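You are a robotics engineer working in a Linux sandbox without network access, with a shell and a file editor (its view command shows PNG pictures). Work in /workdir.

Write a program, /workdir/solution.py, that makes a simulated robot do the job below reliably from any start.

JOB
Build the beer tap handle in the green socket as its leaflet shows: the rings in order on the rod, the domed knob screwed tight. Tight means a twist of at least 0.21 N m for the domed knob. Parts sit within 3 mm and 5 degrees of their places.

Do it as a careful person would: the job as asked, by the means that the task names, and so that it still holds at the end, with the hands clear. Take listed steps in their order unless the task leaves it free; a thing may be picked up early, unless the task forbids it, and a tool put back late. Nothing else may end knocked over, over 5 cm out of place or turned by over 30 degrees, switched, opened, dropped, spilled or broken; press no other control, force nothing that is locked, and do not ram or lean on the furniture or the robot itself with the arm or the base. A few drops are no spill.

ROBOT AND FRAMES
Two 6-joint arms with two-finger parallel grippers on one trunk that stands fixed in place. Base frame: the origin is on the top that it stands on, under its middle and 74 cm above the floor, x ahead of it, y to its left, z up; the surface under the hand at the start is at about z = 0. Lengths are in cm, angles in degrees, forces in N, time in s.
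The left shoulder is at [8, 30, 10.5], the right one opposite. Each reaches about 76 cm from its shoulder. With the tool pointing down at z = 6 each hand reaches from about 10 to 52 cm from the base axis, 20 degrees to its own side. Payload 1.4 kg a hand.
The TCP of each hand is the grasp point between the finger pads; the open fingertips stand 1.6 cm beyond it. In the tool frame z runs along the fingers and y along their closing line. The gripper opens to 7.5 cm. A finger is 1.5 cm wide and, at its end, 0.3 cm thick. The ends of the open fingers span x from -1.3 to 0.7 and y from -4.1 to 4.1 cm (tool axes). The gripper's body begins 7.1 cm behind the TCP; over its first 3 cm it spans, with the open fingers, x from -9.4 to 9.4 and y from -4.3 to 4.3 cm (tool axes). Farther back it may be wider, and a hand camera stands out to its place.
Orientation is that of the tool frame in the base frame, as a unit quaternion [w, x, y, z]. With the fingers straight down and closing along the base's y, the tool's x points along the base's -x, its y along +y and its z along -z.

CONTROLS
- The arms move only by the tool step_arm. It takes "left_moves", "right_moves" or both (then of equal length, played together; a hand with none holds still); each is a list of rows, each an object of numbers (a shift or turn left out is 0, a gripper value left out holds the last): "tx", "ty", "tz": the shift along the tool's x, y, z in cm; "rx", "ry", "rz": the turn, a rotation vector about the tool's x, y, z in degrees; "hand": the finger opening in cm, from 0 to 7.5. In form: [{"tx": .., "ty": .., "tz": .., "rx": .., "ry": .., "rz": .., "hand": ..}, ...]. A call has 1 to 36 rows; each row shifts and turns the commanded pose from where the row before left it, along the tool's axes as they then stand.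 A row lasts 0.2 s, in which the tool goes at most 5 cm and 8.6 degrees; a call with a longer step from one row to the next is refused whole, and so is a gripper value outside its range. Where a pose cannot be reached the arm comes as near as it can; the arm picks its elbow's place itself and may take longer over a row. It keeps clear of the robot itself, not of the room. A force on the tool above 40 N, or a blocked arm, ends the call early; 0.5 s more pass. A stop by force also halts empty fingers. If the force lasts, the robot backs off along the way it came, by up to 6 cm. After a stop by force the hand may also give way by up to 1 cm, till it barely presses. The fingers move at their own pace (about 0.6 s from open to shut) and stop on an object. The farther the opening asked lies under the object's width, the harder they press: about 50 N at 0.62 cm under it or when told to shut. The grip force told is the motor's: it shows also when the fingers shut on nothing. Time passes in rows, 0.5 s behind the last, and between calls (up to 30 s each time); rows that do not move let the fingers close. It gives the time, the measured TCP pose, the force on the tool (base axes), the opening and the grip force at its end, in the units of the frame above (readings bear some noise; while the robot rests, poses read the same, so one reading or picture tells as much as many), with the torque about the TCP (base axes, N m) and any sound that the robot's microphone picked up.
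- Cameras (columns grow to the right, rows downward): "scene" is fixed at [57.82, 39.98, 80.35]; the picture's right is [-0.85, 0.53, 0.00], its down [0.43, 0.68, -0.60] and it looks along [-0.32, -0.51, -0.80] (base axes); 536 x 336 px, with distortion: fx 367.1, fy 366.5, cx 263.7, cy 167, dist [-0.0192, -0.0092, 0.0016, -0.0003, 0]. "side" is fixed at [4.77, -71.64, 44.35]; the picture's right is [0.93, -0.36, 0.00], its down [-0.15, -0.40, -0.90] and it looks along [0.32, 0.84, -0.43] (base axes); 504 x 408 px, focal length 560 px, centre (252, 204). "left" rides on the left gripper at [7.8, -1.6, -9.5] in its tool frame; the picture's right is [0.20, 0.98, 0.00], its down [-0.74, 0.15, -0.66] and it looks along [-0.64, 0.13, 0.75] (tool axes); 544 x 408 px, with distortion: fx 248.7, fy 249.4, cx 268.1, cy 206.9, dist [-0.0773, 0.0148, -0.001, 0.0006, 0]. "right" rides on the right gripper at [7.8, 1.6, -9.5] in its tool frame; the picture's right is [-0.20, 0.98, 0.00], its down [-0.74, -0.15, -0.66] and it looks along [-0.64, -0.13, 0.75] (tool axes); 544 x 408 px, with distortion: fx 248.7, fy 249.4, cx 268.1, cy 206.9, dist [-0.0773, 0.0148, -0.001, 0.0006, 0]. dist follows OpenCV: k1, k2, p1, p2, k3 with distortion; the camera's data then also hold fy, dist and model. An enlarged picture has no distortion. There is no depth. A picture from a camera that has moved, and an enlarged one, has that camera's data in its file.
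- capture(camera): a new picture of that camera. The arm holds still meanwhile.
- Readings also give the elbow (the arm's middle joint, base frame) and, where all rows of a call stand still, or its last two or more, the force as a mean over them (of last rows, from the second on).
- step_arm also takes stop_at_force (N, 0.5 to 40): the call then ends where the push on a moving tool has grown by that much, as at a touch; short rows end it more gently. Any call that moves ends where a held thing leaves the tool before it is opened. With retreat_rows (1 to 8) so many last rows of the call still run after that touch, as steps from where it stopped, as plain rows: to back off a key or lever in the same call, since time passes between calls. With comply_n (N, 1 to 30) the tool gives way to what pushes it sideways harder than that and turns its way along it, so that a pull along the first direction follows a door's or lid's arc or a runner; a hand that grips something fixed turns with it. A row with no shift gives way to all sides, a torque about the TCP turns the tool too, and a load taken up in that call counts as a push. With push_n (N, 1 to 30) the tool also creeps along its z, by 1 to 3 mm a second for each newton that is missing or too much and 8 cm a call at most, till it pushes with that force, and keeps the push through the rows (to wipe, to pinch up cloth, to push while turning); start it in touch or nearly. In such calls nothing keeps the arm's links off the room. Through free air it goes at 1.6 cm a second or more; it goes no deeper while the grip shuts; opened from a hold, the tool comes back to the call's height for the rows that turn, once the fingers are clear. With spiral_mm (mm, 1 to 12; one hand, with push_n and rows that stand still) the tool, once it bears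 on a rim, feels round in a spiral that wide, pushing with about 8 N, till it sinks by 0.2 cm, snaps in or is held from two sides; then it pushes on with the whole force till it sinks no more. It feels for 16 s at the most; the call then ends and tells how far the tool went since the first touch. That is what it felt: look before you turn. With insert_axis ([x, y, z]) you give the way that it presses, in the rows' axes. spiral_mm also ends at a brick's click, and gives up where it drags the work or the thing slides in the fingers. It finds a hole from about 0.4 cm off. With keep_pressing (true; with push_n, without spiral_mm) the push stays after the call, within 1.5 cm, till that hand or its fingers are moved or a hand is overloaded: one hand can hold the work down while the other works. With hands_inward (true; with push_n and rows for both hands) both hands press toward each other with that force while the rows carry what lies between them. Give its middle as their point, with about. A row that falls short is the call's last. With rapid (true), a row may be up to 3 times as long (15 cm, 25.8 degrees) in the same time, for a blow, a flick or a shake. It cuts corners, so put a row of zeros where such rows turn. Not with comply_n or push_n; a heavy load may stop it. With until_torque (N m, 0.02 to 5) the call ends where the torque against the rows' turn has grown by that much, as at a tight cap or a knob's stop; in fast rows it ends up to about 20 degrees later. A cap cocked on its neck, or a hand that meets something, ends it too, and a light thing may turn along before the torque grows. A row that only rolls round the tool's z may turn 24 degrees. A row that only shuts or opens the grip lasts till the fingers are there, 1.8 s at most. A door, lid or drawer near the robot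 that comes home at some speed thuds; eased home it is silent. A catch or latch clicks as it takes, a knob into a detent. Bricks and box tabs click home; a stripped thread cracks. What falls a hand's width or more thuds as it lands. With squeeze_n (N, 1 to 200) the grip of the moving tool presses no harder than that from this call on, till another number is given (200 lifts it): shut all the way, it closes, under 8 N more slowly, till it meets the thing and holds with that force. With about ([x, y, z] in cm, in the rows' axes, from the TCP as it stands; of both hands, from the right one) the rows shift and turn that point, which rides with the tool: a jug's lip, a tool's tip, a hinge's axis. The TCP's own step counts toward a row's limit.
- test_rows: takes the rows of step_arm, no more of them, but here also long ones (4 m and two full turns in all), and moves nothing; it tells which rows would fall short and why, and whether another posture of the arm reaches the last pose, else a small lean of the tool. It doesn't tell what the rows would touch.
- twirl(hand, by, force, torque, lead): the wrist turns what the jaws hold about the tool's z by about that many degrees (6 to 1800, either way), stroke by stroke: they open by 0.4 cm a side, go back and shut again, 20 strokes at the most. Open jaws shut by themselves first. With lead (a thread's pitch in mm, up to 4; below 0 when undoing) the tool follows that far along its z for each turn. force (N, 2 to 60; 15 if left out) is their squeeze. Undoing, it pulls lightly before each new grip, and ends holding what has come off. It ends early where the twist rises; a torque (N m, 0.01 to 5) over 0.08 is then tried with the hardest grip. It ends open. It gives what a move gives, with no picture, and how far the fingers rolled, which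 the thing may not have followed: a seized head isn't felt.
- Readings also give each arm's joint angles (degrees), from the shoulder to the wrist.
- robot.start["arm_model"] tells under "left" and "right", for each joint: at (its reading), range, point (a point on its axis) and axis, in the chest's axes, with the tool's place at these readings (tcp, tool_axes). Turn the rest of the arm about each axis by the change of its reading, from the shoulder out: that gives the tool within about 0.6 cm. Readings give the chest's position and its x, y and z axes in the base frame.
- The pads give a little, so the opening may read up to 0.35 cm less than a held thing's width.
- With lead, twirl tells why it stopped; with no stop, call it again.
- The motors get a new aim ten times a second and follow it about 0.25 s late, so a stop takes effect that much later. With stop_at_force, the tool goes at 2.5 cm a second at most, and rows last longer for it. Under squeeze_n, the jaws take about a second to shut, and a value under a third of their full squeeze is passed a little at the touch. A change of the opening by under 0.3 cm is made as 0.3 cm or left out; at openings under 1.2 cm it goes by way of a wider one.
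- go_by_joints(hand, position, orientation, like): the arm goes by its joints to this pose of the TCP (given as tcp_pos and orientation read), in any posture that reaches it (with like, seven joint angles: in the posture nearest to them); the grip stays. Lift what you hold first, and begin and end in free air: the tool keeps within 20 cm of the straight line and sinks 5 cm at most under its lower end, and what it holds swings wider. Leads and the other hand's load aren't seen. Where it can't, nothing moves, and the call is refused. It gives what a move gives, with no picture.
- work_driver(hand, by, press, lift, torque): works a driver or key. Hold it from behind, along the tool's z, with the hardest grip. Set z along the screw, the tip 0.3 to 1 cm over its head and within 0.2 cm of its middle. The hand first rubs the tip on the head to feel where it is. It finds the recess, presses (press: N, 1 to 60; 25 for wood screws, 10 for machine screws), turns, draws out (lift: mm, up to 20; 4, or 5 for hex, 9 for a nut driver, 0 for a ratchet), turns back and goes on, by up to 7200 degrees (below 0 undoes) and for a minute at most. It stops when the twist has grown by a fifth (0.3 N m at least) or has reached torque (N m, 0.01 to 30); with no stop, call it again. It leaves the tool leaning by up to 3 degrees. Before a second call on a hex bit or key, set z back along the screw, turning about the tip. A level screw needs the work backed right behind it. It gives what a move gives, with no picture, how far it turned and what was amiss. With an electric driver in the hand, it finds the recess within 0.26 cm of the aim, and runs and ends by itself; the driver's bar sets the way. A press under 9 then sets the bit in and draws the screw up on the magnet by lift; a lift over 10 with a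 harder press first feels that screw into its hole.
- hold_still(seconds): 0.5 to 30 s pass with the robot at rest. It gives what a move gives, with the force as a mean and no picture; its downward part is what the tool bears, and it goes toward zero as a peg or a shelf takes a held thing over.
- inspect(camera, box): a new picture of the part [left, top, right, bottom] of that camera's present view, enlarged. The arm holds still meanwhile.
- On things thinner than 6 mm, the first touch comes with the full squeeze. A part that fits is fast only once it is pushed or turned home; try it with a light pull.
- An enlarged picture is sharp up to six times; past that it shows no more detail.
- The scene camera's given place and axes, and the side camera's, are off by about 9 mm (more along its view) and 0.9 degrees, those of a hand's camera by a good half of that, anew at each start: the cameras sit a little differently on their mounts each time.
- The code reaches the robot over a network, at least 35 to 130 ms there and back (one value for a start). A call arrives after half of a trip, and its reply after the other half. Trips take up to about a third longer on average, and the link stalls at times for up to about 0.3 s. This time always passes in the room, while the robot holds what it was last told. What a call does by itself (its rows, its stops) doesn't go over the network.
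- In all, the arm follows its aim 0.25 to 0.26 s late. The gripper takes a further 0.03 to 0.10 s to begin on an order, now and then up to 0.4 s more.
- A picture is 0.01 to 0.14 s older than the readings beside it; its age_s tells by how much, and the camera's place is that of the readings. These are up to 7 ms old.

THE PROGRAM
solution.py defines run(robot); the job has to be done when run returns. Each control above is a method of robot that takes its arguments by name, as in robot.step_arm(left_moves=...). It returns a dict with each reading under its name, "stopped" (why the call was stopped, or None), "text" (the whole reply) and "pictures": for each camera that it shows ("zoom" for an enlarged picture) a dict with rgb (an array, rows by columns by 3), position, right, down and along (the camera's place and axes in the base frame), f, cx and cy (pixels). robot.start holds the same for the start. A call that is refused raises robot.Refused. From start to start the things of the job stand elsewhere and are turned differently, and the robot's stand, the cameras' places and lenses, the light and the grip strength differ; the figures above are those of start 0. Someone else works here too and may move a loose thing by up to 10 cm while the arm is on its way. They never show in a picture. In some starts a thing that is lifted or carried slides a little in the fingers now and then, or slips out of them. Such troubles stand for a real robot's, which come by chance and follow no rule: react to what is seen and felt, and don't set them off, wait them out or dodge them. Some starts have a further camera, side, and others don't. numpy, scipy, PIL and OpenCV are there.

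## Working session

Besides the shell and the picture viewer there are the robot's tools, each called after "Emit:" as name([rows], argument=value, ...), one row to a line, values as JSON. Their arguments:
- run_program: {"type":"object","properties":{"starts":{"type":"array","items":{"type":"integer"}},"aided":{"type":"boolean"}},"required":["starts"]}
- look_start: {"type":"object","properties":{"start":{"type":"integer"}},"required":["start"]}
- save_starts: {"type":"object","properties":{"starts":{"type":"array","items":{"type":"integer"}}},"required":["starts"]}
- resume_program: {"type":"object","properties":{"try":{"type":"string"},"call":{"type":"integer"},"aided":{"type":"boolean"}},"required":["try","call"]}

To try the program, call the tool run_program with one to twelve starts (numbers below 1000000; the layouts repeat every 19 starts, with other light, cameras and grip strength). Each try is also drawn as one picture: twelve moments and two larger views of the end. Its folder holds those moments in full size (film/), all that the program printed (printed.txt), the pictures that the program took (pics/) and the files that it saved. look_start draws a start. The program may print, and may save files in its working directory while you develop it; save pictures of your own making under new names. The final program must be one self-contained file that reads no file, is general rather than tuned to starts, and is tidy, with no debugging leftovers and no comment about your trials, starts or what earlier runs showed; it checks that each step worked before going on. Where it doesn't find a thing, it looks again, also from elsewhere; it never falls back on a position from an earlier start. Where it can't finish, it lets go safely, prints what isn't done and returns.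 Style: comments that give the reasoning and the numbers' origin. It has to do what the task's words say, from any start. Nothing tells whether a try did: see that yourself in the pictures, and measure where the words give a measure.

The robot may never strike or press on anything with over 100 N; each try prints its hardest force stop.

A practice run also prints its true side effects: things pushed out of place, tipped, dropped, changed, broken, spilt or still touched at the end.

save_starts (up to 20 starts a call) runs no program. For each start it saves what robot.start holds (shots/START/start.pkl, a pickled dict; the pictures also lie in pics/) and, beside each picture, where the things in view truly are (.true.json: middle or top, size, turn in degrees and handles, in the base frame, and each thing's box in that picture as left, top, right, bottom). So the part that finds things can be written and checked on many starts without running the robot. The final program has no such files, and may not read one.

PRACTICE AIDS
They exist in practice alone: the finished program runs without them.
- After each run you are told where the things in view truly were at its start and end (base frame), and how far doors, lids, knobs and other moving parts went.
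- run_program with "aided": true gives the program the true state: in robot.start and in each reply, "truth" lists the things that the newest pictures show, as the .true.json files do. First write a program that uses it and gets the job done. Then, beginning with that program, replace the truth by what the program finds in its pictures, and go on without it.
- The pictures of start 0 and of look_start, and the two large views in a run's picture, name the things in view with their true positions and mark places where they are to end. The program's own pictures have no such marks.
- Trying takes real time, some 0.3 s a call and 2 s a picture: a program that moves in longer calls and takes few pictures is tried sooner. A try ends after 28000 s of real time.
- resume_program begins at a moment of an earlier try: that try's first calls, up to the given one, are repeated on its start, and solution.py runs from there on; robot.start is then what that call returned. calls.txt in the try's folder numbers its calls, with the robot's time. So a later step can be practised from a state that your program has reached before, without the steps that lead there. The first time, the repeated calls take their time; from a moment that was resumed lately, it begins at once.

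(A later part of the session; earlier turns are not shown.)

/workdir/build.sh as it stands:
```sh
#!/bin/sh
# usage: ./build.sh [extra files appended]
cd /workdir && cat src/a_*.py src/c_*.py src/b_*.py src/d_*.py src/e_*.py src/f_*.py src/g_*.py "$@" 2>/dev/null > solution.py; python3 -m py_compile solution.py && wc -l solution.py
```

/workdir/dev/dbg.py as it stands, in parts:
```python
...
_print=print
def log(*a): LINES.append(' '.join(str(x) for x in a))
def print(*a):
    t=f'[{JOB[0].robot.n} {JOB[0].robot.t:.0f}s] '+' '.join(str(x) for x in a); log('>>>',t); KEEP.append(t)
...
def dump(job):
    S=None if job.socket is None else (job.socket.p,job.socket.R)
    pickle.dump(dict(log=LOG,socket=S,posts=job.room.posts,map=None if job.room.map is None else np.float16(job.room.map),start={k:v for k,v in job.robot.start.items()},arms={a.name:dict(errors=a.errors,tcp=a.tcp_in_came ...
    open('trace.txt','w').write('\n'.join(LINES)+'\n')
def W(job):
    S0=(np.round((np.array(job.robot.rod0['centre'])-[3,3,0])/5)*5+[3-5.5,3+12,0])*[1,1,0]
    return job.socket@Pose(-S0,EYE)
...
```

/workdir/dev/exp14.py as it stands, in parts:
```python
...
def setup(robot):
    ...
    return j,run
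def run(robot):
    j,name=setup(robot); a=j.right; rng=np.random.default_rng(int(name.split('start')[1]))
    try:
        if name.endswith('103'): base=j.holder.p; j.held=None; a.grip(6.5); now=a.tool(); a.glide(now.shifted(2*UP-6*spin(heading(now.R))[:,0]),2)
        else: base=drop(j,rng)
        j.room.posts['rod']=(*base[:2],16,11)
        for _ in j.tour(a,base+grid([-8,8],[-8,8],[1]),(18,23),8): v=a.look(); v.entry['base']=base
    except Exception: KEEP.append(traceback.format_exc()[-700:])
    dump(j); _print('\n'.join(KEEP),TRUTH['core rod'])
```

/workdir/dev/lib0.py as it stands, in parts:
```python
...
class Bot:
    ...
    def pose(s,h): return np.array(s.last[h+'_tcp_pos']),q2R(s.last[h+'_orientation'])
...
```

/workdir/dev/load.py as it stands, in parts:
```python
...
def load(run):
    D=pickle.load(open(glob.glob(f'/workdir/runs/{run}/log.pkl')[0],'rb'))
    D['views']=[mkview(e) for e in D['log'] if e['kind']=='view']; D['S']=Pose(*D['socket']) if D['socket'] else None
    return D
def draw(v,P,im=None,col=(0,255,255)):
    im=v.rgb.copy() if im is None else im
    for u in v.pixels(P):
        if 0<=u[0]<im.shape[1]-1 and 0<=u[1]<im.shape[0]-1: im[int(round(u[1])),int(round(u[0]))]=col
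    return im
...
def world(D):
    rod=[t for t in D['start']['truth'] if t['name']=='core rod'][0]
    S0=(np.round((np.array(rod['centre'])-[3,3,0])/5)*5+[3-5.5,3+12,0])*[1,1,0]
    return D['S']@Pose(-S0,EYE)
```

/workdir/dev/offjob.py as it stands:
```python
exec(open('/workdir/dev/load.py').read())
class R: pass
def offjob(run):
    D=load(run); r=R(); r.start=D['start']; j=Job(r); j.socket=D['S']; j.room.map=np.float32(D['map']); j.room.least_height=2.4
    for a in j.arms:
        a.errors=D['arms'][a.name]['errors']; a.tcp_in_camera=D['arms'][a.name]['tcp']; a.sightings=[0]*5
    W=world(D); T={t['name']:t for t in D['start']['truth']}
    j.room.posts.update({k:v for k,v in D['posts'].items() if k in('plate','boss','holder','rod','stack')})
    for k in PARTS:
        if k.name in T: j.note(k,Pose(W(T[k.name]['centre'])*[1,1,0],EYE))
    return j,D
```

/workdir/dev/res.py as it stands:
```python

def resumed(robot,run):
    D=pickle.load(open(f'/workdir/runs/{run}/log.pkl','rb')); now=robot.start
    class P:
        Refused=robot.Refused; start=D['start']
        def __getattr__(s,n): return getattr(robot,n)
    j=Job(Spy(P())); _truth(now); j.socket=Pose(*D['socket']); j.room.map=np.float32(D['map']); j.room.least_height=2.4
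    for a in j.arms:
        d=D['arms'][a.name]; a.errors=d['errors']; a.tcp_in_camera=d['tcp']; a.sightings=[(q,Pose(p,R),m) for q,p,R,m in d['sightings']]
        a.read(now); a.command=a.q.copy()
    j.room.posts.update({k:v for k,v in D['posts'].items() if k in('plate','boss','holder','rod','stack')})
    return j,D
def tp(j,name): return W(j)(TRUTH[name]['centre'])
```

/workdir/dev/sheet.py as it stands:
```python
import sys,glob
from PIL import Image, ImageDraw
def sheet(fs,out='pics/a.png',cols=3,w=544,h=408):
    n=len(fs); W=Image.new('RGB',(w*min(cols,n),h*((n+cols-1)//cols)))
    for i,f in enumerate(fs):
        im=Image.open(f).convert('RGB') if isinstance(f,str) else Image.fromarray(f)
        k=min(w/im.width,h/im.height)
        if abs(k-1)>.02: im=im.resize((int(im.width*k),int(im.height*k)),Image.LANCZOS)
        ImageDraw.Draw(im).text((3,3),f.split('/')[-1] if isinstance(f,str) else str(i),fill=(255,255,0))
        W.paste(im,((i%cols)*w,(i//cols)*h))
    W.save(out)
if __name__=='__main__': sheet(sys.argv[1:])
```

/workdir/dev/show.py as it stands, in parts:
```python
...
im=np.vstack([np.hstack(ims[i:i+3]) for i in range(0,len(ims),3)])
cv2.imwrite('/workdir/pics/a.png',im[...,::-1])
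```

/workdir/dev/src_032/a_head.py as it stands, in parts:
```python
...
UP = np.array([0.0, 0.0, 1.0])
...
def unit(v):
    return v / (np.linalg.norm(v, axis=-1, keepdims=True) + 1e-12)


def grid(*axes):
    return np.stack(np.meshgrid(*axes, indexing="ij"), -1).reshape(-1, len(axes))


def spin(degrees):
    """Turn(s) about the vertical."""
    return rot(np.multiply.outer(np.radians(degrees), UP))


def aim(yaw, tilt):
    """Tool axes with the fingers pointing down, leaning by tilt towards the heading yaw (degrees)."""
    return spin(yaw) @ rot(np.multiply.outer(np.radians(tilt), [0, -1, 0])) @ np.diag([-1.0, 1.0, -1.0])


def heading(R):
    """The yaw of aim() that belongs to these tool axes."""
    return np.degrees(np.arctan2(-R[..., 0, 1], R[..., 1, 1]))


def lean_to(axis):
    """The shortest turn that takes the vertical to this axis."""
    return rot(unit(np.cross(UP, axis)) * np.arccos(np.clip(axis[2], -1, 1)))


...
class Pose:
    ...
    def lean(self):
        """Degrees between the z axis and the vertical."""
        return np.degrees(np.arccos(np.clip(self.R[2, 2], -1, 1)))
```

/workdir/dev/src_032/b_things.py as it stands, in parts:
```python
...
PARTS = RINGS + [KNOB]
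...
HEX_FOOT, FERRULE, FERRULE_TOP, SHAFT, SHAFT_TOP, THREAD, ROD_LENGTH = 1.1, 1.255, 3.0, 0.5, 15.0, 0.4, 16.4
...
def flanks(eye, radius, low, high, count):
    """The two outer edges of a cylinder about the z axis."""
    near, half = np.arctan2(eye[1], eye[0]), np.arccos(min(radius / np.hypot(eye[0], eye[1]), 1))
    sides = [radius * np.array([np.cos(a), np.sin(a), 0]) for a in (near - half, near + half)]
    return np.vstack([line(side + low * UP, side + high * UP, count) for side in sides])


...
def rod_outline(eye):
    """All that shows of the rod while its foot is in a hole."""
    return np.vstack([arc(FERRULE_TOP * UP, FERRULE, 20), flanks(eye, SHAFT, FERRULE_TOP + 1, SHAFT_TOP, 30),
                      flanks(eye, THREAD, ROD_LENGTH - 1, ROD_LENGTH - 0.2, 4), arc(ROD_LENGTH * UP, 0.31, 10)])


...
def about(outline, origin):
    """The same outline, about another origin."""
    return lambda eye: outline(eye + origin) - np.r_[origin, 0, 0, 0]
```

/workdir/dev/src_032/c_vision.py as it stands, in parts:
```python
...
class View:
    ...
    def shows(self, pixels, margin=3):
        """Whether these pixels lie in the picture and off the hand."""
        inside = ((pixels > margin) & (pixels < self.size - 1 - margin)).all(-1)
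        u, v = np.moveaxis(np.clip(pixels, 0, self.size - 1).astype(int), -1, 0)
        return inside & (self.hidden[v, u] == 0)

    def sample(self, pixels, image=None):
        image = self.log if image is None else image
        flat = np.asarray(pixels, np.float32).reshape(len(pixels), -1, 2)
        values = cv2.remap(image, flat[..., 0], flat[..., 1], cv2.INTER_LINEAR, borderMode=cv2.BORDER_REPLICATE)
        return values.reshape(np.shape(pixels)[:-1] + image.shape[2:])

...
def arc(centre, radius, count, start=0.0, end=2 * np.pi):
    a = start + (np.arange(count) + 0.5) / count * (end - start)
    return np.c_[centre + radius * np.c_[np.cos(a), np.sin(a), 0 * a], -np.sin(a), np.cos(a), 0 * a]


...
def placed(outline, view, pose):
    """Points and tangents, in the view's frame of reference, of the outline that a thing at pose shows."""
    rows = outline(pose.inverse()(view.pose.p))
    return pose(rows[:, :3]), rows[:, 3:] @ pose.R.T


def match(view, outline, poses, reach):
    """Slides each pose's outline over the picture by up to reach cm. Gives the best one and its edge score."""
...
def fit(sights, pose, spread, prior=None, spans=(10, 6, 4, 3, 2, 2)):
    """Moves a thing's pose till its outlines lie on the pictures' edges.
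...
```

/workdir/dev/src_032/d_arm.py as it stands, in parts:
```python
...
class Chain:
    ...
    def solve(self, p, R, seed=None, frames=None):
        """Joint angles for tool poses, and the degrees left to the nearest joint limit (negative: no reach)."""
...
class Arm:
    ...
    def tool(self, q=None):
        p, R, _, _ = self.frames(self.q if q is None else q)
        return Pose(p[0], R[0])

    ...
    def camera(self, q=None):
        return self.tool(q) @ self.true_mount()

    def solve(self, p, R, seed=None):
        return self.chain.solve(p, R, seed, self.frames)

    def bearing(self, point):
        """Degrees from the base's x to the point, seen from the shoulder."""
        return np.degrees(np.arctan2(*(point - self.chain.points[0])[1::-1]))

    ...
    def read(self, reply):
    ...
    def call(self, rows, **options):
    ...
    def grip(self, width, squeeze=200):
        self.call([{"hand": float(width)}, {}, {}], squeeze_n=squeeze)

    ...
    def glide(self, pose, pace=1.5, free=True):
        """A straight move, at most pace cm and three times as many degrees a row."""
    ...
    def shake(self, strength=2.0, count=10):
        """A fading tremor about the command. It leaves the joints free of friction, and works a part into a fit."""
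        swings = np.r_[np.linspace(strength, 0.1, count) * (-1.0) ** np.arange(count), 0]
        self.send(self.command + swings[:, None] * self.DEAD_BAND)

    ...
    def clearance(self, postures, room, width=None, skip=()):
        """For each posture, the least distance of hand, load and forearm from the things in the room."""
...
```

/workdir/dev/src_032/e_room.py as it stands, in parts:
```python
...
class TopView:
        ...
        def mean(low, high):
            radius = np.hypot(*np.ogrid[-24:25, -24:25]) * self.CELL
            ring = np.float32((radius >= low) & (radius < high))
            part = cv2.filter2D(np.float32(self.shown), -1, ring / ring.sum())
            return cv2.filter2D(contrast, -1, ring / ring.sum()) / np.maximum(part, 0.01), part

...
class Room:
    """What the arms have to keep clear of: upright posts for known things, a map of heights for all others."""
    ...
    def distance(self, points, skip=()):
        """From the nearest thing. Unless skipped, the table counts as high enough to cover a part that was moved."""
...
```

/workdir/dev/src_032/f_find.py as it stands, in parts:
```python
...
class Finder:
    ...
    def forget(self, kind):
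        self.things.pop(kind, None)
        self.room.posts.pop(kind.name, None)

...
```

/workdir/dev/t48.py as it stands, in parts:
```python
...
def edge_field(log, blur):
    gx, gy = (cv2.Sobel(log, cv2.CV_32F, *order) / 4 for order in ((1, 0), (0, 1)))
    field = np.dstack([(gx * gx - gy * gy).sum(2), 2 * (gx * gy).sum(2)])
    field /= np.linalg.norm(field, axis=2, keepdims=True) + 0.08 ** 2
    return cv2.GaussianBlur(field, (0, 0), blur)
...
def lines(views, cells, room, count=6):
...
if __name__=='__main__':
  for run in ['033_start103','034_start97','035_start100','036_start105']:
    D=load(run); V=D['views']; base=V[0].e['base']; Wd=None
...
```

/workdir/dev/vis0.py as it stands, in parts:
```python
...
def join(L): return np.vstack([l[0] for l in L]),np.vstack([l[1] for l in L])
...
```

```bash
cd /workdir && cat > dev/t49.py <<'EOF'
__name__='x'; exec(open('/workdir/dev/t48.py').read())
ims=[]
for run in ['033_start103','034_start97','035_start100','036_start105']:
    D=load(run); V=D['views']; base=V[0].e['base']
    room=Room.__new__(Room); room.posts=D['posts']; room.map=np.float32(D['map']); room.least_height=2.4
    cells=(base+grid(np.arange(-18,18,.5),np.arange(-18,18,.5),np.arange(.7,14,.5))).reshape(72,-1,3)
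    L=lines(V,cells,room); print(run,[(m,d,round(s,2)) for m,d,s in L[:3]])
    for v in V[0],V[6]:
        im=v.rgb.copy()
        for (m,d,s),c in zip(L,[(255,0,0),(0,255,0),(0,0,255),(255,255,0),(255,0,255),(0,255,255)]): im=draw(v,m+np.linspace(-8,8,200)[:,None]*d,im,c)
        ims.append(im)
    f=np.linalg.norm(edge_field(V[6].log,2.0),axis=2); ims.append(np.dstack([np.uint8(255*f)]*3))
cv2.imwrite('pics/a.png',np.vstack([np.hstack(ims[i:i+3])[:300] for i in range(0,12,3)])[...,::-1])
EOF
python3 dev/t49.py
```

```text
033_start103 [(array([ 47.31, -10.18,   0.62]), array([ 0.04,  1.  , -0.01]), np.float64(0.59)), (array([ 46.07, -11.18,   1.71]), array([ 0.03,  1.  , -0.01]), np.float64(0.56)), (array([44.99, -6.3 ,  2.56]), array([ 0.18,  0.98, -0.13]), np.float64(0.5))]
034_start97 [(array([46.68, 12.97,  0.3 ]), array([-0.08, -0.99,  0.07]), np.float64(0.58)), (array([45.04,  8.98,  1.75]), array([-0.04, -1.  ,  0.06]), np.float64(0.55)), (array([ 47.26, -12.5 ,   0.66]), array([-0.09, -0.99,  0.08]), np.float64(0.54))]
035_start100 [(array([ 52.43, -14.54,   0.82]), array([ 0.01, -1.  ,  0.05]), np.float64(0.54)), (array([ 51.16, -16.93,   1.74]), array([ 0.15, -0.99, -0.06]), np.float64(0.51)), (array([50.98, -6.15,  1.35]), array([-0.14, -0.98,  0.12]), np.float64(0.5))]
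036_start105 [(array([ 50.35, -15.36,   0.71]), array([ 0.03, -1.  ,  0.02]), np.float64(0.59)), (array([ 49.24, -15.86,   1.75]), array([ 0.03, -1.  , -0.02]), np.float64(0.48)), (array([45.46, -9.54,  3.98]), array([-0.74, -0.37,  0.56]), np.float64(0.43))]
```

View /workdir/pics/a.png

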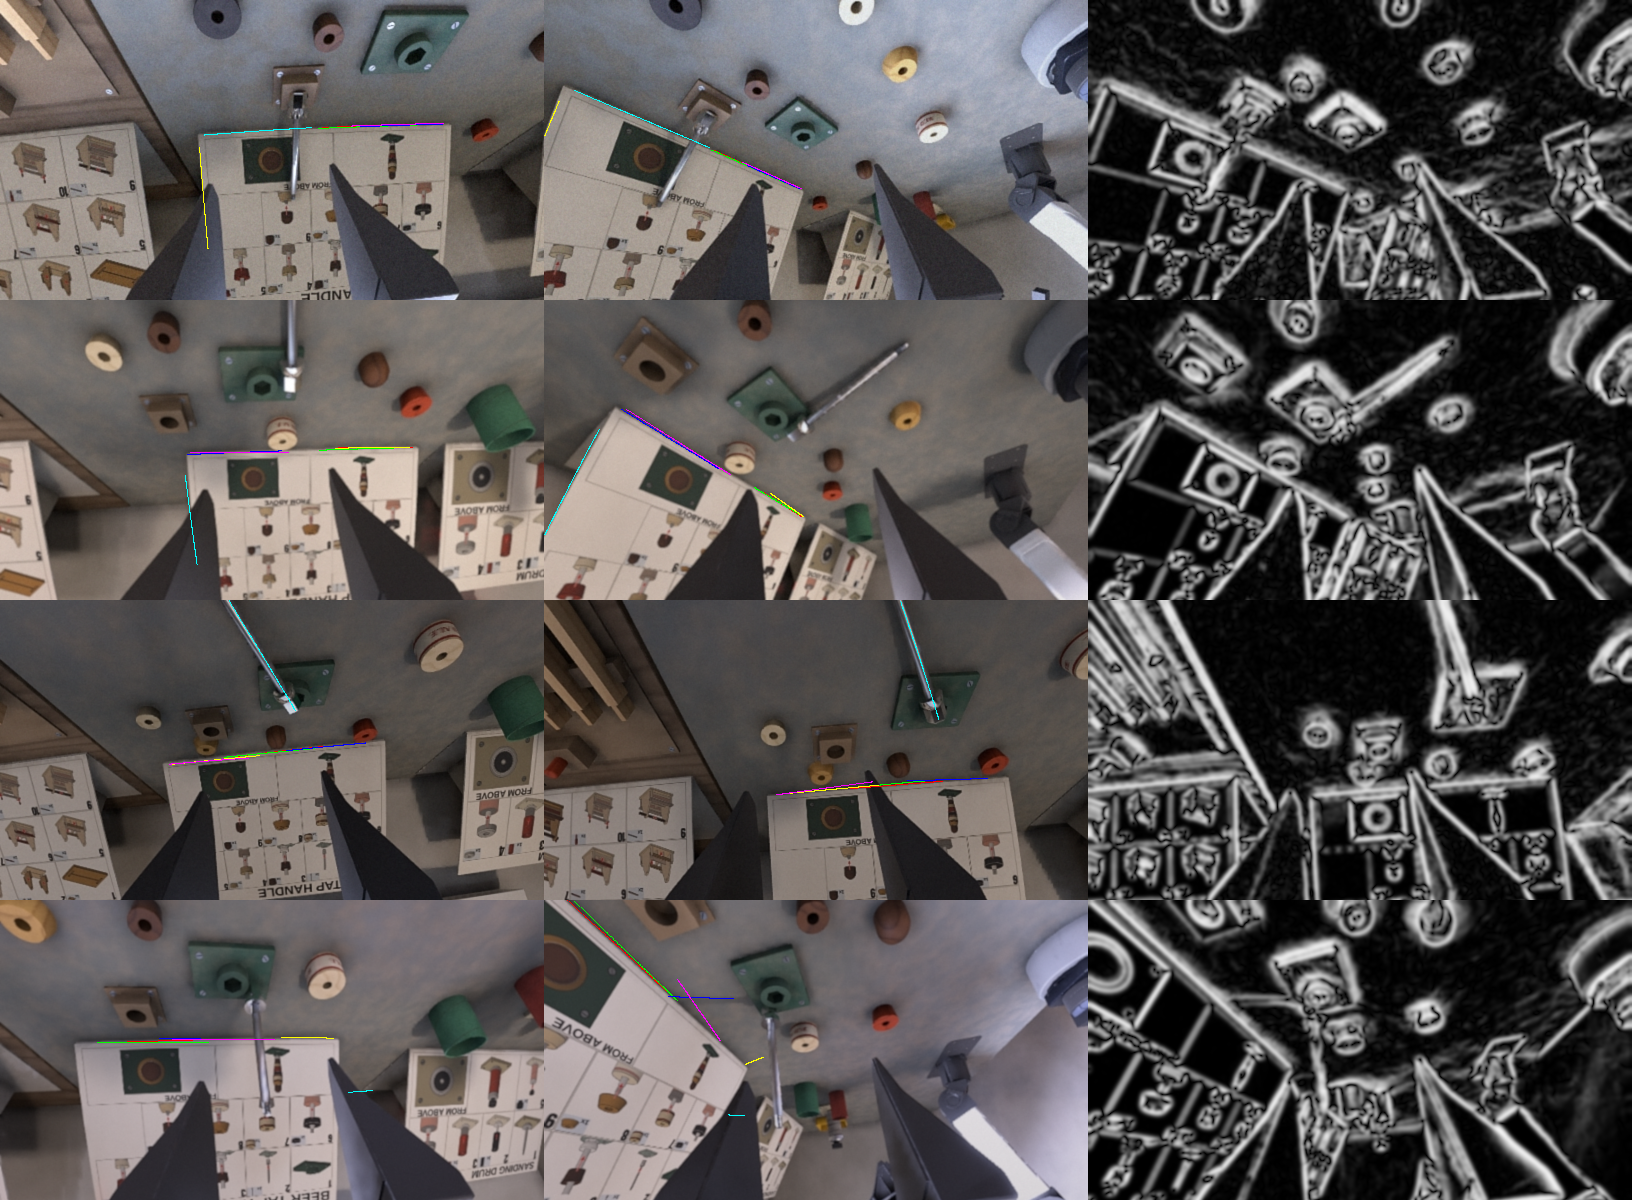

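```bash
cd /workdir && cat > dev/t48.py <<'EOF'
exec(open('/workdir/dev/load.py').read())
def bar_field(log, blur=3.5, sat=.02):
    gx, gy = (cv2.Sobel(log.mean(2), cv2.CV_32F, *order) / 8 for order in ((1, 0), (0, 1)))
    slope = np.hypot(gx, gy) + 1e-6
    sums = cv2.GaussianBlur(np.dstack([(gx * gx - gy * gy) / slope, 2 * gx * gy / slope, gx, gy]), (0, 0), blur)
    gross, net = np.linalg.norm(sums[..., :2], axis=2), np.linalg.norm(sums[..., 2:], axis=2)
    bar = np.maximum(gross - net, 0)
    return sums[..., :2] * (bar / (bar + sat) / (gross + 1e-6))[..., None]
def planes(view, field, points):
    pixels = view.pixels(points)
    f = view.sample(pixels, field); ang = np.arctan2(f[...,1], f[...,0]) / 2
    along = np.stack([-np.sin(ang), np.cos(ang), 0*ang], -1) @ view.pose.R.T
    return unit(np.cross(points - view.pose.p, along)), np.linalg.norm(f, axis=-1), view.shows(pixels)
def lines(views, cells, room, count=6, blur=3.5, sat=.02, k=1.5):
    fields=[bar_field(v.log,blur,sat) for v in views]
    n,s,shown=map(np.array,zip(*[planes(v,f,cells) for v,f in zip(views,fields)]))
    T=np.einsum('v...,v...i,v...j->...ij',s*shown,n,n); d=np.linalg.eigh(T)[1][...,0]
    def support(n,s,shown,d): return (s*shown*np.exp(-((n*d).sum(-1)/.15)**2)).sum(0)/(shown.sum(0)+k)
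    sc=support(n,s,shown,d)*(room.distance(cells,['table',*room.posts])>0)
    best=np.argsort(-sc.ravel())[:4000]; p=cells.reshape(-1,3)[best]; d=d.reshape(-1,3)[best]
    t=np.arange(-16,16.1,.5); P=p[:,None]+t[:,None]*d[:,None]
    n,s,shown=map(np.array,zip(*[planes(v,f,P) for v,f in zip(views,fields)]))
    S=support(n,s,shown,d[:,None])-5*(P[...,2]<-.5)
    S=ndimage.uniform_filter1d(S,33,1,mode='constant')
    mid=p+t[S.argmax(1)][:,None]*d; S=S.max(1); out=[]
    while len(out)<count:
        i=S.argmax(); out.append((mid[i],d[i],S[i])); S[np.linalg.norm(np.cross(mid-mid[i],d[i]),axis=1)<1.5]=-1
    return out
if __name__=='__main__':
  for run in ['033_start103','034_start97','035_start100','036_start105']:
    D=load(run); V=D['views']; base=V[0].e['base']; Wd=None
    room=Room.__new__(Room); room.posts=D['posts']; room.map=np.float32(D['map']); room.least_height=2.4
    D0=pickle.load(open(f'runs/032_{run[4:]}/log.pkl','rb')); D0['S']=D['S']; Wd=world(D0)
    tr=Wd(V[-1].e['truth']['core rod']['centre'])
    cells=(base+grid(np.arange(-18,18,.5),np.arange(-18,18,.5),np.arange(.7,14,.5))).reshape(72,-1,3)
    for sub,blur in ((V[:4],3.5),(V[4:],3.5),(V,3.5),(V,2.5)):
        t=time.time(); L=lines(sub,cells,room,4,blur)
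        print(run,'%.1fs'%(time.time()-t),[('%.2f'%s,'%.1f'%np.linalg.norm(m-tr),'%.1f'%np.linalg.norm(np.cross(m-tr,d))) for m,d,s in L])
EOF
python3 dev/t48.py
```

```text
033_start103 0.6s [('0.50', '9.0', '3.0'), ('0.50', '19.4', '19.4'), ('0.49', '4.9', '0.3'), ('0.49', '18.6', '18.5')]
033_start103 0.5s [('0.41', '14.2', '4.2'), ('0.38', '16.8', '4.0'), ('0.35', '14.7', '9.1'), ('0.34', '7.2', '6.0')]
033_start103 1.0s [('0.49', '19.5', '19.0'), ('0.48', '14.4', '4.8'), ('0.44', '16.9', '4.4'), ('0.43', '19.0', '18.9')]
033_start103 0.9s [('0.48', '19.3', '19.2'), ('0.45', '15.3', '4.8'), ('0.41', '19.2', '18.9'), ('0.38', '18.1', '3.8')]
034_start97 0.5s [('0.43', '14.3', '2.3'), ('0.41', '14.3', '1.8'), ('0.41', '12.2', '6.9'), ('0.37', '19.2', '17.3')]
034_start97 0.5s [('0.41', '20.5', '18.4'), ('0.39', '26.9', '21.4'), ('0.37', '24.9', '19.4'), ('0.36', '23.2', '23.2')]
034_start97 1.0s [('0.43', '26.9', '21.3'), ('0.40', '0.3', '0.2'), ('0.39', '25.8', '18.7'), ('0.39', '23.5', '23.4')]
034_start97 0.9s [('0.42', '27.0', '20.0'), ('0.37', '0.8', '0.6'), ('0.35', '26.0', '19.1'), ('0.35', '14.5', '0.6')]
035_start100 0.5s [('0.51', '18.7', '11.3'), ('0.48', '20.6', '12.9'), ('0.46', '17.4', '12.1'), ('0.42', '15.5', '12.0')]
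035_start100 0.5s [('0.38', '0.2', '0.2'), ('0.36', '20.1', '18.6'), ('0.35', '21.8', '20.0'), ('0.35', '21.5', '18.8')]
035_start100 1.0s [('0.46', '19.9', '11.7'), ('0.45', '0.2', '0.2'), ('0.44', '19.0', '12.9'), ('0.41', '19.5', '10.7')]
035_start100 0.9s [('0.42', '0.2', '0.2'), ('0.41', '28.5', '15.2'), ('0.40', '20.2', '12.2'), ('0.38', '20.4', '12.3')]
036_start105 0.5s [('0.41', '17.5', '7.6'), ('0.39', '12.0', '1.4'), ('0.37', '18.3', '14.6'), ('0.35', '19.7', '16.2')]
036_start105 0.5s [('0.39', '18.9', '7.3'), ('0.39', '14.1', '13.8'), ('0.33', '22.7', '9.4'), ('0.33', '12.8', '11.7')]
036_start105 0.9s [('0.43', '17.6', '14.6'), ('0.40', '13.0', '13.0'), ('0.39', '17.0', '12.3'), ('0.31', '12.4', '1.8')]
036_start105 0.9s [('0.41', '14.1', '14.0'), ('0.34', '18.1', '11.2'), ('0.34', '14.5', '12.2'), ('0.31', '12.0', '1.5')]
```

```bash
cd /workdir && cat > dev/t50.py <<'EOF'
__name__='x'; exec(open('/workdir/dev/t48.py').read().split("def lines")[0]); exec(open('/workdir/dev/offjob.py').read().split('\n',1)[1])
def chrome_field(view, grey, blur=3., sat=.02, ch=.06):
    f=bar_field(view.log,blur,sat)
    c=cv2.GaussianBlur(view.log,(0,0),1.5)-grey
    return f*np.exp(-(np.std(c,axis=2)/ch)**2)[...,None].astype(np.float32)
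def lines(views, old, base, room, count=6, k=1.5, w=1, **kw):
    cells=(base+grid(np.arange(-18,18,.5),np.arange(-18,18,.5),np.arange(.7,14,.5))).reshape(72,-1,3)
    table = base + grid(np.arange(-16, 5, 2), np.arange(-10, 21, 2), [0])
    grey = np.median(np.vstack([v.sample(v.pixels(table))[v.shows(v.pixels(table))] for v in views]), 0)
    F={id(v):chrome_field(v,grey,**kw) for v in views+old}
    def look(vs,P): return map(np.array,zip(*[planes(v,F[id(v)],P) for v in vs]))
    n,s,shown=look(views,cells)
    T=np.einsum('v...,v...i,v...j->...ij',s*shown,n,n); d=np.linalg.eigh(T)[1][...,0]
    def support(n,s,shown,d): return (s*shown*np.exp(-((n*d).sum(-1)/.15)**2)).sum(0)/(shown.sum(0)+k)
    sc=(support(n,s,shown,d)-w*support(*look(old,cells),d))*(room.distance(cells,['table',*room.posts])>0)
    best=np.argsort(-sc.ravel())[:4000]; p=cells.reshape(-1,3)[best]; d=d.reshape(-1,3)[best]
    t=np.arange(-16,16.1,.5); P=p[:,None]+t[:,None]*d[:,None]
    S=support(*look(views,P),d[:,None])-w*support(*look(old,P),d[:,None])-5*(P[...,2]<-.5)
    S=ndimage.uniform_filter1d(S,33,1,mode='constant')
    mid=p+t[S.argmax(1)][:,None]*d; S=S.max(1); out=[]
    while len(out)<count:
        i=S.argmax(); out.append((mid[i],d[i],S[i])); S[np.linalg.norm(np.cross(mid-mid[i],d[i]),axis=1)<1.5]=-1
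    return out
for run in ['033_start103','034_start97','035_start100','036_start105']:
    D=load(run); V=D['views']; base=V[0].e['base']
    j,D0=offjob('032_'+run[4:]); old=[v for v in D0['views'] if v.e['wide'] and v.e['arm']=='right'][:12]
    for v in old: v.pose=j.right.camera(v.q)
    tr=world(D0)(V[-1].e['truth']['core rod']['centre'])
    for sub,w,ch in ((V[:4],1,.06),(V[4:],1,.06),(V,1,.06),(V,1,9),(V,0,.06),(V,0,.03)):
        t=time.time(); L=lines(sub,old,base,j.room,4,w=w,ch=ch)
        print(run,len(sub),w,ch,'%.1fs'%(time.time()-t),[('%.2f'%s,'%.1f'%np.linalg.norm(m-tr),'%.1f'%np.linalg.norm(np.cross(m-tr,d))) for m,d,s in L])
EOF
python3 dev/t50.py
```

```text
033_start103 4 1 0.06 1.9s [('0.42', '6.2', '1.5'), ('0.42', '10.1', '2.9'), ('0.41', '5.9', '0.2'), ('0.41', '3.4', '3.0')]
033_start103 4 1 0.06 1.7s [('0.28', '24.3', '19.5'), ('0.27', '2.2', '0.2'), ('0.23', '25.9', '9.7'), ('0.22', '23.3', '0.6')]
033_start103 8 1 0.06 2.3s [('0.32', '2.0', '0.3'), ('0.27', '4.5', '0.7'), ('0.27', '2.7', '2.5'), ('0.24', '2.4', '2.1')]
033_start103 8 1 9 2.2s [('0.34', '2.4', '0.1'), ('0.28', '2.8', '2.7'), ('0.27', '2.0', '1.9'), ('0.26', '2.4', '1.4')]
033_start103 8 0 0.06 2.4s [('0.33', '0.3', '0.3'), ('0.30', '7.6', '4.9'), ('0.30', '4.0', '0.7'), ('0.28', '2.7', '2.5')]
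033_start103 8 0 0.03 2.3s [('0.30', '0.3', '0.2'), ('0.25', '4.8', '1.0'), ('0.25', '3.5', '3.0'), ('0.23', '2.6', '1.7')]
034_start97 4 1 0.06 1.3s [('0.37', '8.8', '3.7'), ('0.34', '9.3', '3.1'), ('0.29', '11.2', '6.5'), ('0.27', '8.1', '0.7')]
034_start97 4 1 0.06 1.3s [('0.28', '22.8', '22.5'), ('0.27', '3.1', '0.4'), ('0.26', '15.4', '15.3'), ('0.25', '5.5', '0.6')]
034_start97 8 1 0.06 1.7s [('0.30', '6.6', '1.5'), ('0.30', '9.2', '4.6'), ('0.27', '0.6', '0.5'), ('0.25', '1.3', '1.2')]
034_start97 8 1 9 1.7s [('0.39', '0.3', '0.2'), ('0.35', '7.3', '1.0'), ('0.34', '15.5', '1.2'), ('0.34', '5.1', '3.0')]
034_start97 8 0 0.06 1.8s [('0.40', '27.2', '21.3'), ('0.34', '24.2', '18.7'), ('0.33', '23.4', '23.4'), ('0.31', '21.5', '20.8')]
034_start97 8 0 0.03 1.7s [('0.31', '27.3', '21.2'), ('0.30', '23.4', '23.0'), ('0.26', '25.9', '18.2'), ('0.26', '6.1', '1.6')]
035_start100 4 1 0.06 1.8s [('0.30', '19.2', '11.7'), ('0.26', '12.9', '12.3'), ('0.25', '21.0', '18.0'), ('0.25', '7.2', '1.5')]
035_start100 4 1 0.06 1.8s [('0.24', '2.7', '0.2'), ('0.24', '13.1', '4.8'), ('0.23', '16.1', '15.5'), ('0.23', '17.1', '17.1')]
035_start100 8 1 0.06 2.2s [('0.29', '0.2', '0.1'), ('0.25', '21.4', '17.6'), ('0.24', '19.8', '16.9'), ('0.22', '18.0', '17.3')]
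035_start100 8 1 9 2.1s [('0.44', '0.4', '0.2'), ('0.31', '1.7', '1.6'), ('0.28', '20.3', '18.4'), ('0.26', '19.1', '17.2')]
035_start100 8 0 0.06 2.0s [('0.42', '20.7', '12.3'), ('0.39', '21.7', '15.9'), ('0.38', '20.1', '11.6'), ('0.36', '28.5', '15.3')]
035_start100 8 0 0.03 2.0s [('0.33', '20.7', '12.2'), ('0.30', '28.5', '15.4'), ('0.29', '21.0', '15.7'), ('0.28', '23.6', '20.1')]
036_start105 4 1 0.06 1.3s [('0.24', '13.1', '4.9'), ('0.23', '21.4', '18.0'), ('0.22', '13.2', '0.8'), ('0.22', '11.3', '10.7')]
036_start105 4 1 0.06 1.4s [('0.27', '25.0', '5.6'), ('0.26', '26.0', '5.5'), ('0.25', '24.1', '18.2'), ('0.25', '22.9', '22.2')]
036_start105 8 1 0.06 1.7s [('0.24', '0.4', '0.4'), ('0.16', '24.3', '12.1'), ('0.16', '13.0', '0.5'), ('0.15', '17.5', '6.3')]
036_start105 8 1 9 1.8s [('0.29', '0.2', '0.2'), ('0.24', '23.0', '11.8'), ('0.21', '25.6', '8.9'), ('0.20', '20.8', '12.1')]
036_start105 8 0 0.06 1.8s [('0.39', '17.1', '14.9'), ('0.37', '13.1', '13.1'), ('0.35', '17.8', '11.1'), ('0.30', '18.0', '7.3')]
036_start105 8 0 0.03 1.8s [('0.33', '17.1', '14.9'), ('0.32', '18.2', '11.1'), ('0.30', '13.1', '13.1'), ('0.27', '18.0', '7.3')]
```

```bash
cd /workdir && cat > dev/t51.py <<'EOF'
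__name__='x'; exec(open('/workdir/dev/t50.py').read().split("for run in")[0])
def whole(eye): return np.vstack([rod_outline(eye),flanks(eye,FERRULE,2.1,2.9,5),flanks(eye,1.03,.2,1.8,6),arc(0*UP,1.03,14)])
def agree(views,outline,guess):
    pose,_=fit([(v,outline) for v in views],guess,[.5,.5,.5,.05,.05,.001],spans=(6,4,3,2,2))
    sh=[]
    for v in views:
        if v.shows(v.pixels(placed(outline,v,pose)[0])).mean()>.6:
            st,_=match(v,outline,[pose],.5); sh.append(fit([(v,outline)],st,[.2,.2,.1,.01,.01,.001],spans=(3,2,2))[1])
    return pose,np.sum(sh)/(len(sh)+.5),len(sh)
ims=[]
for run in ['033_start103','034_start97','035_start100','036_start105']:
    D=load(run); V=D['views']; base=V[0].e['base']
    j,D0=offjob('032_'+run[4:]); old=[v for v in D0['views'] if v.e['wide'] and v.e['arm']=='right'][:12]
    for v in old: v.pose=j.right.camera(v.q)
    tr=world(D0)(V[-1].e['truth']['core rod']['centre'])
    L=lines(V,old,base,j.room,4,ch=9)
    for name,ol in (('rod',rod_outline),('whole',whole)):
      out=about(ol,8.2*UP); R=[]; t=time.time()
      for i,(m,d,s) in enumerate(L):
        for sg in (1,-1):
            best=max((agree(V,out,Pose(m+k*d,lean_to(sg*d))) for k in np.arange(-3,3.1,.75)),key=lambda e:e[1])
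            R.append((round(best[1],2),best[2],i,sg,round(np.linalg.norm(best[0].p-tr),1),round(best[0].lean()),best[0]))
      R.sort(key=lambda r:-r[0]); print(run,name,'%.0fs'%(time.time()-t),[tuple(map(float,r[:-1])) for r in R[:5]])
EOF
python3 dev/t51.py
```

```text
033_start103 rod 12s [(0.63, 7.0, 0.0, -1.0, 0.5, 124.0), (0.63, 6.0, 2.0, 1.0, 2.4, 64.0), (0.62, 6.0, 0.0, 1.0, 0.6, 57.0), (0.62, 7.0, 3.0, 1.0, 2.7, 67.0), (0.6, 6.0, 2.0, -1.0, 4.2, 115.0)]
033_start103 whole 13s [(0.6, 7.0, 0.0, 1.0, 0.6, 62.0), (0.59, 7.0, 2.0, 1.0, 2.4, 63.0), (0.55, 6.0, 2.0, -1.0, 4.3, 114.0), (0.55, 7.0, 3.0, 1.0, 1.1, 66.0), (0.54, 6.0, 0.0, -1.0, 0.5, 124.0)]Traceback (most recent call last):
  File "/workdir/dev/t51.py", line 13, in <module>
    j,D0=offjob('032_'+run[4:]); old=[v for v in D0['views'] if v.e['wide'] and v.e['arm']=='right'][:12]
         ~~~~~~^^^^^^^^^^^^^^^^
  File "<string>", line 3, in offjob
TypeError: 'list' object is not callable
```

```bash
cd /workdir && cat > dev/exp15.py <<'EOF'
exec(open('/workdir/dev/exp14.py').read().split('def run(')[0])
def run(robot):
    j,name=setup(robot); a=j.right
    try:
        home=a.tool(); yaw=heading(home.R); pad=home([0,0,1.0])+3*UP
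        def at(t): R=aim(yaw,t); return Pose(pad-R[:,2],R)
        def rep(tag):
            a.look(); t=TRUTH['core rod']; c=W(j)(t['centre']); tool=a.tool(); d=c-tool([0,0,1.0]); h=spin(yaw)[:,0]
            KEEP.append(f"{tag}: tilt {t['tilt']} along {d@h:.2f} dz {d[2]:.2f} dist {np.linalg.norm(d):.2f} w {a.width} F {a.reply['right_finger_force']}")
        a.glide(at(25)); rep('start')
        for sq in (8,5,3,2):
            a.grip(0,200); a.glide(at(-10)); rep('tilted')
            a.grip(0,sq); a.call([{}]*5); rep(f'sq {sq}')
            a.shake(); rep(' shaken')
            a.shake(4); rep(' shaken4')
            a.glide(at(35)); rep(' to 35'); a.shake(); rep(' shaken')
    except Exception: KEEP.append(traceback.format_exc()[-300:])
    dump(j); _print('\n'.join(KEEP))
EOF
./build.sh dev/dbg.py dev/res.py dev/exp15.py; echo 032_start97 > dev/which
```

```text
1758 solution.py
```

Emit:
resume_program(try="032_start97", call=81, aided=true)

```text
start 97: the program ran to its end; ended at 92 s after 3 calls; force stops 0; side effects: tap core is still touched; picture: runs/037_start97/film.png
truly, at the start (base frame, cm): core rod middle [38.0, -22.0, 8.6], turned -70.0 degrees; brown foot ring middle [20.4, -12.1, 1.1], turned 127.0 degrees; pale ring middle [28.6, -25.6, 0.8], turned 122.0 degrees; red cone ring middle [35.9, 11.0, 1.2], turned 153.0 degrees; black ring middle [20.7, -20.1, 0.8], turned 113.0 degrees; label barrel middle [41.9, -6.7, 1.5], turned -32.0 degrees; oak shoulder ring middle [18.9, 1.1, 0.8], turned -123.0 degrees; domed knob middle [31.2, 3.0, 1.6], turned -37.0 degrees; wide green sleeve middle [36.5, 24.0, 3.8], turned 90.0 degrees; red sleeve middle [29.5, 33.0, 3.8], turned 90.0 degrees; black thumb nut middle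 [32.5, 46.0, 12.5], turned -90.0 degrees; clamp washer middle [32.5, 46.0, 10.7], turned 90.0 degrees; worn sleeve middle [32.5, 46.0, 6.2], turned 90.0 degrees; leaflet middle [56.9, 46.0, 13.3], turned -90.0 degrees; pale slat middle [16.9, -45.5, 2.3], turned 0.0 degrees; handle peg middle [34.0, -58.3, 3.2], turned -90.0 degrees
truly, at the end (base frame, cm): core rod middle [37.5, -21.9, 17.3], turned -70.0 degrees; brown foot ring middle [26.7, -19.1, 1.1], turned 126.0 degrees; pale ring middle [28.6, -25.6, 0.8], turned 122.0 degrees; red cone ring middle [35.9, 11.0, 1.2], turned 153.0 degrees; black ring middle [20.7, -20.1, 0.8], turned 113.0 degrees; label barrel middle [41.9, -6.7, 1.5], turned -32.0 degrees; oak shoulder ring middle [18.9, 1.1, 0.8], turned -123.0 degrees; domed knob middle [31.2, 3.0, 1.6], turned -37.0 degrees; black thumb nut middle [32.5, 46.0, 12.5], turned -90.0 degrees; clamp washer middle [32.5, 46.0, 10.7], turned 90.0 degrees; red sleeve middle [29.5, 33.0, 3.8], turned 90.0 degrees; worn sleeve middle [32.5, 46.0, 6.2], turned 90.0 degrees; wide green sleeve middle [36.5, 24.0, 3.8], turned 90.0 degrees; leaflet middle [57.6, -1.2, 13.3], turned -91.0 degrees; leaflet middle [56.9, 46.0, 13.3], turned -90.0 degrees; pale slat middle [16.9, -45.5, 2.3], turned 0.0 degrees
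start: tilt 1 along -0.35 dz -1.49 dist 1.54 w 0.89 F 56.7
  File "solution.py", line 1752, in run
    a.grip(0,200); a.glide(at(-10)); rep('tilted')
                   ~~~~~~~^^^^^^^^^
  File "solution.py", line 650, in glide
    raise Trouble(f"the {self.name} arm cannot reach along the line")
<run_path>.Trouble: the right arm cannot reach along the line
```

```bash
cd /workdir && sed -i 's|pad=home(\[0,0,1.0\])+3\*UP|yaw=0; pad=np.array([31.,-33,15]); a.glide(Pose(pad-aim(0,25)[:,2],aim(0,25))); pad[2]=11.5|; s|at(-10)|at(-5)|' dev/exp15.py && ./build.sh dev/dbg.py dev/res.py dev/exp15.py
```

```text
1758 solution.py
```

Emit:
resume_program(try="032_start97", call=81, aided=true)

```text
start 97: the program ran to its end; ended at 103 s after 12 calls; force stops 0; side effects: tap core is still touched; picture: runs/038_start97/film.png
truly, at the start (base frame, cm): core rod middle [38.0, -22.0, 8.6], turned -70.0 degrees; brown foot ring middle [20.4, -12.1, 1.1], turned 127.0 degrees; pale ring middle [28.6, -25.6, 0.8], turned 122.0 degrees; red cone ring middle [35.9, 11.0, 1.2], turned 153.0 degrees; black ring middle [20.7, -20.1, 0.8], turned 113.0 degrees; label barrel middle [41.9, -6.7, 1.5], turned -32.0 degrees; oak shoulder ring middle [18.9, 1.1, 0.8], turned -123.0 degrees; domed knob middle [31.2, 3.0, 1.6], turned -37.0 degrees; wide green sleeve middle [36.5, 24.0, 3.8], turned 90.0 degrees; red sleeve middle [29.5, 33.0, 3.8], turned 90.0 degrees; black thumb nut middle [32.5, 46.0, 12.5], turned -90.0 degrees; clamp washer middle [32.5, 46.0, 10.7], turned 90.0 degrees; worn sleeve middle [32.5, 46.0, 6.2], turned 90.0 degrees; leaflet middle [56.9, 46.0, 13.3], turned -90.0 degrees; pale slat middle [16.9, -45.5, 2.3], turned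 0.0 degrees; handle peg middle [34.0, -58.3, 3.2], turned -90.0 degrees
truly, at the end (base frame, cm): core rod middle [30.1, -33.2, 10.4], turned -88.0 degrees; brown foot ring middle [26.7, -19.1, 1.1], turned 126.0 degrees; pale ring middle [28.6, -25.6, 0.8], turned 122.0 degrees; red cone ring middle [35.9, 11.0, 1.2], turned 153.0 degrees; black ring middle [20.7, -20.1, 0.8], turned 113.0 degrees; label barrel middle [41.9, -6.7, 1.5], turned -32.0 degrees; oak shoulder ring middle [18.9, 1.1, 0.8], turned -123.0 degrees; domed knob middle [31.2, 3.0, 1.6], turned -37.0 degrees; black thumb nut middle [32.5, 46.0, 12.5], turned -90.0 degrees; clamp washer middle [32.5, 46.0, 10.7], turned 90.0 degrees; red sleeve middle [29.5, 33.0, 3.8], turned 90.0 degrees; worn sleeve middle [32.5, 46.0, 6.2], turned 90.0 degrees; pale slat middle [16.9, -45.5, 2.3], turned 0.0 degrees; pale slat middle [16.9, -49.8, 2.3], turned 0.0 degrees; wide green sleeve middle [36.5, 24.0, 3.8], turned 90.0 degrees; handle peg middle [34.0, -58.3, 3.2], turned -90.0 degrees
start: tilt 2 along -0.27 dz -1.40 dist 1.43 w 0.89 F 57.4
tilted: tilt 27 along -0.80 dz -1.18 dist 1.43 w 0.89 F 57.1
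sq 8: tilt 27 along -0.83 dz -1.19 dist 1.45 w 0.96 F 9.1
 shaken: tilt 27 along -0.77 dz -1.16 dist 1.40 w 0.96 F 9.2

    self.call(self.rows(batch))
    ~~~~~~~~~^^^^^^^^^^^^^^^^^^
  File "solution.py", line 621, in call
    raise Trouble(f"a move of the {self.name} arm was refused: {refusal}") from refusal
<run_path>.Trouble: a move of the right arm was refused: row 2 steps farther than a row can; nothing moved
```

```bash
cd /workdir && sed -i "/shaken4/d; s/(8,5,3,2)/(5,3,2,1)/; s/at(-5)/at(-12)/" dev/exp15.py && ./build.sh dev/dbg.py dev/res.py dev/exp15.py
```

```text
1757 solution.py
```

Emit:
resume_program(try="032_start97", call=81, aided=true)

```text
start 97: the program ran to its end; ended at 156 s after 51 calls; force stops 0; side effects: tap core is still touched; picture: runs/039_start97/film.png
truly, at the start (base frame, cm): core rod middle [38.0, -22.0, 8.6], turned -70.0 degrees; brown foot ring middle [20.4, -12.1, 1.1], turned 127.0 degrees; pale ring middle [28.6, -25.6, 0.8], turned 122.0 degrees; red cone ring middle [35.9, 11.0, 1.2], turned 153.0 degrees; black ring middle [20.7, -20.1, 0.8], turned 113.0 degrees; label barrel middle [41.9, -6.7, 1.5], turned -32.0 degrees; oak shoulder ring middle [18.9, 1.1, 0.8], turned -123.0 degrees; domed knob middle [31.2, 3.0, 1.6], turned -37.0 degrees; wide green sleeve middle [36.5, 24.0, 3.8], turned 90.0 degrees; red sleeve middle [29.5, 33.0, 3.8], turned 90.0 degrees; black thumb nut middle [32.5, 46.0, 12.5], turned -90.0 degrees; clamp washer middle [32.5, 46.0, 10.7], turned 90.0 degrees; worn sleeve middle [32.5, 46.0, 6.2], turned 90.0 degrees; leaflet middle [56.9, 46.0, 13.3], turned -90.0 degrees; pale slat middle [16.9, -45.5, 2.3], turned 0.0 degrees; handle peg middle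 [34.0, -58.3, 3.2], turned -90.0 degrees
truly, at the end (base frame, cm): core rod middle [29.6, -33.3, 9.5], turned -88.0 degrees; brown foot ring middle [26.7, -19.1, 1.1], turned 126.0 degrees; pale ring middle [28.6, -25.6, 0.8], turned 122.0 degrees; red cone ring middle [35.9, 11.0, 1.2], turned 153.0 degrees; black ring middle [20.7, -20.1, 0.8], turned 113.0 degrees; label barrel middle [41.9, -6.7, 1.5], turned -32.0 degrees; oak shoulder ring middle [18.9, 1.1, 0.8], turned -123.0 degrees; domed knob middle [31.2, 3.0, 1.6], turned -37.0 degrees; black thumb nut middle [32.5, 46.0, 12.5], turned -90.0 degrees; clamp washer middle [32.5, 46.0, 10.7], turned 90.0 degrees; red sleeve middle [29.5, 33.0, 3.8], turned 90.0 degrees; worn sleeve middle [32.5, 46.0, 6.2], turned 90.0 degrees; pale slat middle [16.9, -45.5, 2.3], turned 0.0 degrees; pale slat middle [16.9, -49.8, 2.3], turned 0.0 degrees; wide green sleeve middle [36.5, 24.0, 3.8], turned 90.0 degrees; pale slat middle [16.9, -54.0, 2.3], turned 0.0 degrees
start: tilt 2 along -0.32 dz -1.45 dist 1.49 w 0.89 F 57.4
tilted: tilt 33 along -0.97 dz -1.15 dist 1.51 w 0.89 F 57.0
sq 5: tilt 33 along -0.87 dz -1.17 dist 1.46 w 0.96 F 6.0
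 shaken: tilt 34 along -0.91 dz -1.16 dist 1.48 w 0.96 F 5.8
 to 35: tilt 10 along -0.15 dz -1.49 dist 1.50 w 0.96 F 5.7
 shaken: tilt 11 along -0.13 dz -1.47 dist 1.48 w 0.96 F 6.6
tilted: tilt 33 along -0.88 dz -1.09 dist 1.40 w 0.89 F 56.8
sq 3: tilt 33 along -0.93 dz -1.16 dist 1.48 w 0.96 F 7.4
 shaken: tilt 33 along -0.95 dz -1.14 dist 1.49 w 0.96 F 7.4
 to 35: tilt 10 along -0.07 dz -1.50 dist 1.51 w 0.96 F 7.3
 shaken: tilt 11 along -0.08 dz -1.41 dist 1.42 w 0.96 F 7.1
tilted: tilt 33 along -0.87 dz -1.09 dist 1.39 w 0.89 F 56.5
sq 2: tilt 33 along -0.87 dz -1.11 dist 1.41 w 0.96 F 6.3
 shaken: tilt 34 along -0.88 dz -1.15 dist 1.45 w 0.96 F 6.6
 to 35: tilt 10 along -0.08 dz -1.42 dist 1.43 w 0.96 F 6.1
 shaken: tilt 10 along -0.09 dz -1.47 dist 1.48 w 0.96 F 6.2
tilted: tilt 33 along -0.92 dz -1.11 dist 1.44 w 0.89 F 56.9
sq 1: tilt 33 along -0.91 dz -1.10 dist 1.43 w 0.99 F 4.9
 shaken: tilt 33 along -0.93 dz -1.17 dist 1.49 w 0.99 F 6.2
 to 35: tilt 11 along -0.08 dz -1.45 dist 1.45 w 0.99 F 6.0
 shaken: tilt 11 along -0.12 dz -1.46 dist 1.46 w 0.99 F 6.3
```

```bash
cd /workdir && cat > dev/t52.py <<'EOF'
exec(open('/workdir/dev/offjob.py').read())
j,D=offjob('032_start97'); a=j.right
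print(np.degrees(a.chain.low),np.degrees(a.chain.high),np.degrees(a.chain.rest))
for k in PARTS: j.forget(k)
j.room.posts.pop('stack');j.room.posts.pop('rod')
for tilt in (-75,-65,-55,-45,50,62,70,80):
    print('tilt',tilt)
    for x in (20,28,36):
        row=[]
        for y in (-34,-24,-14,-4,6):
            yaws=np.arange(-180,180,10); R=aim(yaws+a.bearing(np.array([x,y,0])),tilt); p=np.array([x,y,9.8])-.8*R[:,:,2]
            q,s=a.solve(p,R); c=a.clearance(q,j.room,5); ok=(s>5)&(c>.5)
            row.append(f"{ok.sum():2d} "+(f"{yaws[ok][np.argmax(s[ok])]:4d} s{s[ok].max():3.0f}" if ok.any() else ' '*9))
        print('  x',x,' | '.join(row))
EOF
python3 dev/t52.py
```

```text
[-148.  -88.    2.  -88.    2. -118.] [173. 118. 175.  88. 178. 118.] [ 0.54 25.4  73.74 81.8  89.51  0.4 ]
tilt -75
  x 20  0           |  0           |  0           |  0           |  0          
  x 28  0           |  0           |  0           |  0           |  0          
  x 36  0           |  0           |  0           |  0           |  0          
tilt -65
  x 20  1  120 s  6 |  1  130 s 10 |  6 -130 s 25 |  4 -110 s 23 |  3 -110 s 22
  x 28  6  130 s 27 |  7  130 s 27 |  8  120 s 27 |  3 -110 s 24 |  3 -110 s 22
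  x 36  3  120 s 24 |  4  120 s 24 |  7 -110 s 24 |  4  110 s 23 |  4  110 s 22
tilt -55
  x 20  1  120 s  6 |  3  130 s 10 |  8 -130 s 27 |  4 -120 s 32 |  3 -110 s 30
  x 28  7  130 s 27 |  8  130 s 29 | 10 -120 s 33 |  7 -110 s 30 |  3 -110 s 30
  x 36  4  120 s 33 |  8  120 s 34 |  8 -110 s 30 |  6 -110 s 31 |  4 -110 s 28
tilt -45
  x 20  2  120 s  7 |  6  130 s 10 |  8 -130 s 29 |  5 -120 s 29 |  3 -110 s 29
  x 28  7  130 s 26 | 12 -130 s 31 | 11 -120 s 34 |  9 -110 s 29 |  6 -110 s 28
  x 36  5  120 s 30 | 10  120 s 30 |  9 -110 s 29 |  6 -110 s 29 |  5 -110 s 25
tilt 50
  x 20  1  -30 s 10 |  4  -30 s 17 | 11  -40 s 36 | 13  -40 s 45 | 11   30 s 53
  x 28  9  -40 s 35 | 12  -40 s 36 | 17   50 s 42 | 17  -40 s 49 | 17   30 s 59
  x 36 14   50 s 44 | 17  -40 s 44 | 17  -40 s 48 | 17  -30 s 56 | 15  -20 s 68
tilt 62
  x 20  0           |  0           |  8  -40 s 29 | 11   40 s 32 | 11   30 s 41
  x 28  9  -40 s 28 | 13  -40 s 29 | 15  -40 s 33 | 15   40 s 38 | 15  -30 s 50
  x 36 13  -40 s 34 | 15  -40 s 34 | 15   40 s 37 | 16  -30 s 44 | 15  -20 s 55
tilt 70
  x 20  0           |  0           |  8  -30 s 20 | 10   40 s 25 | 10   40 s 35
  x 28 10   40 s 21 | 11   40 s 22 | 13  -40 s 24 | 15   40 s 31 | 15  -30 s 42
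  x 36 11   40 s 26 | 14  -40 s 26 | 15   40 s 30 | 15  -30 s 37 | 15   30 s 50
tilt 80
  x 20  0           |  0           |  0           |  0           |  0          
  x 28  0           |  0           |  0           |  0           |  0          
  x 36  0           |  0           |  0           |  0           |  0          
```

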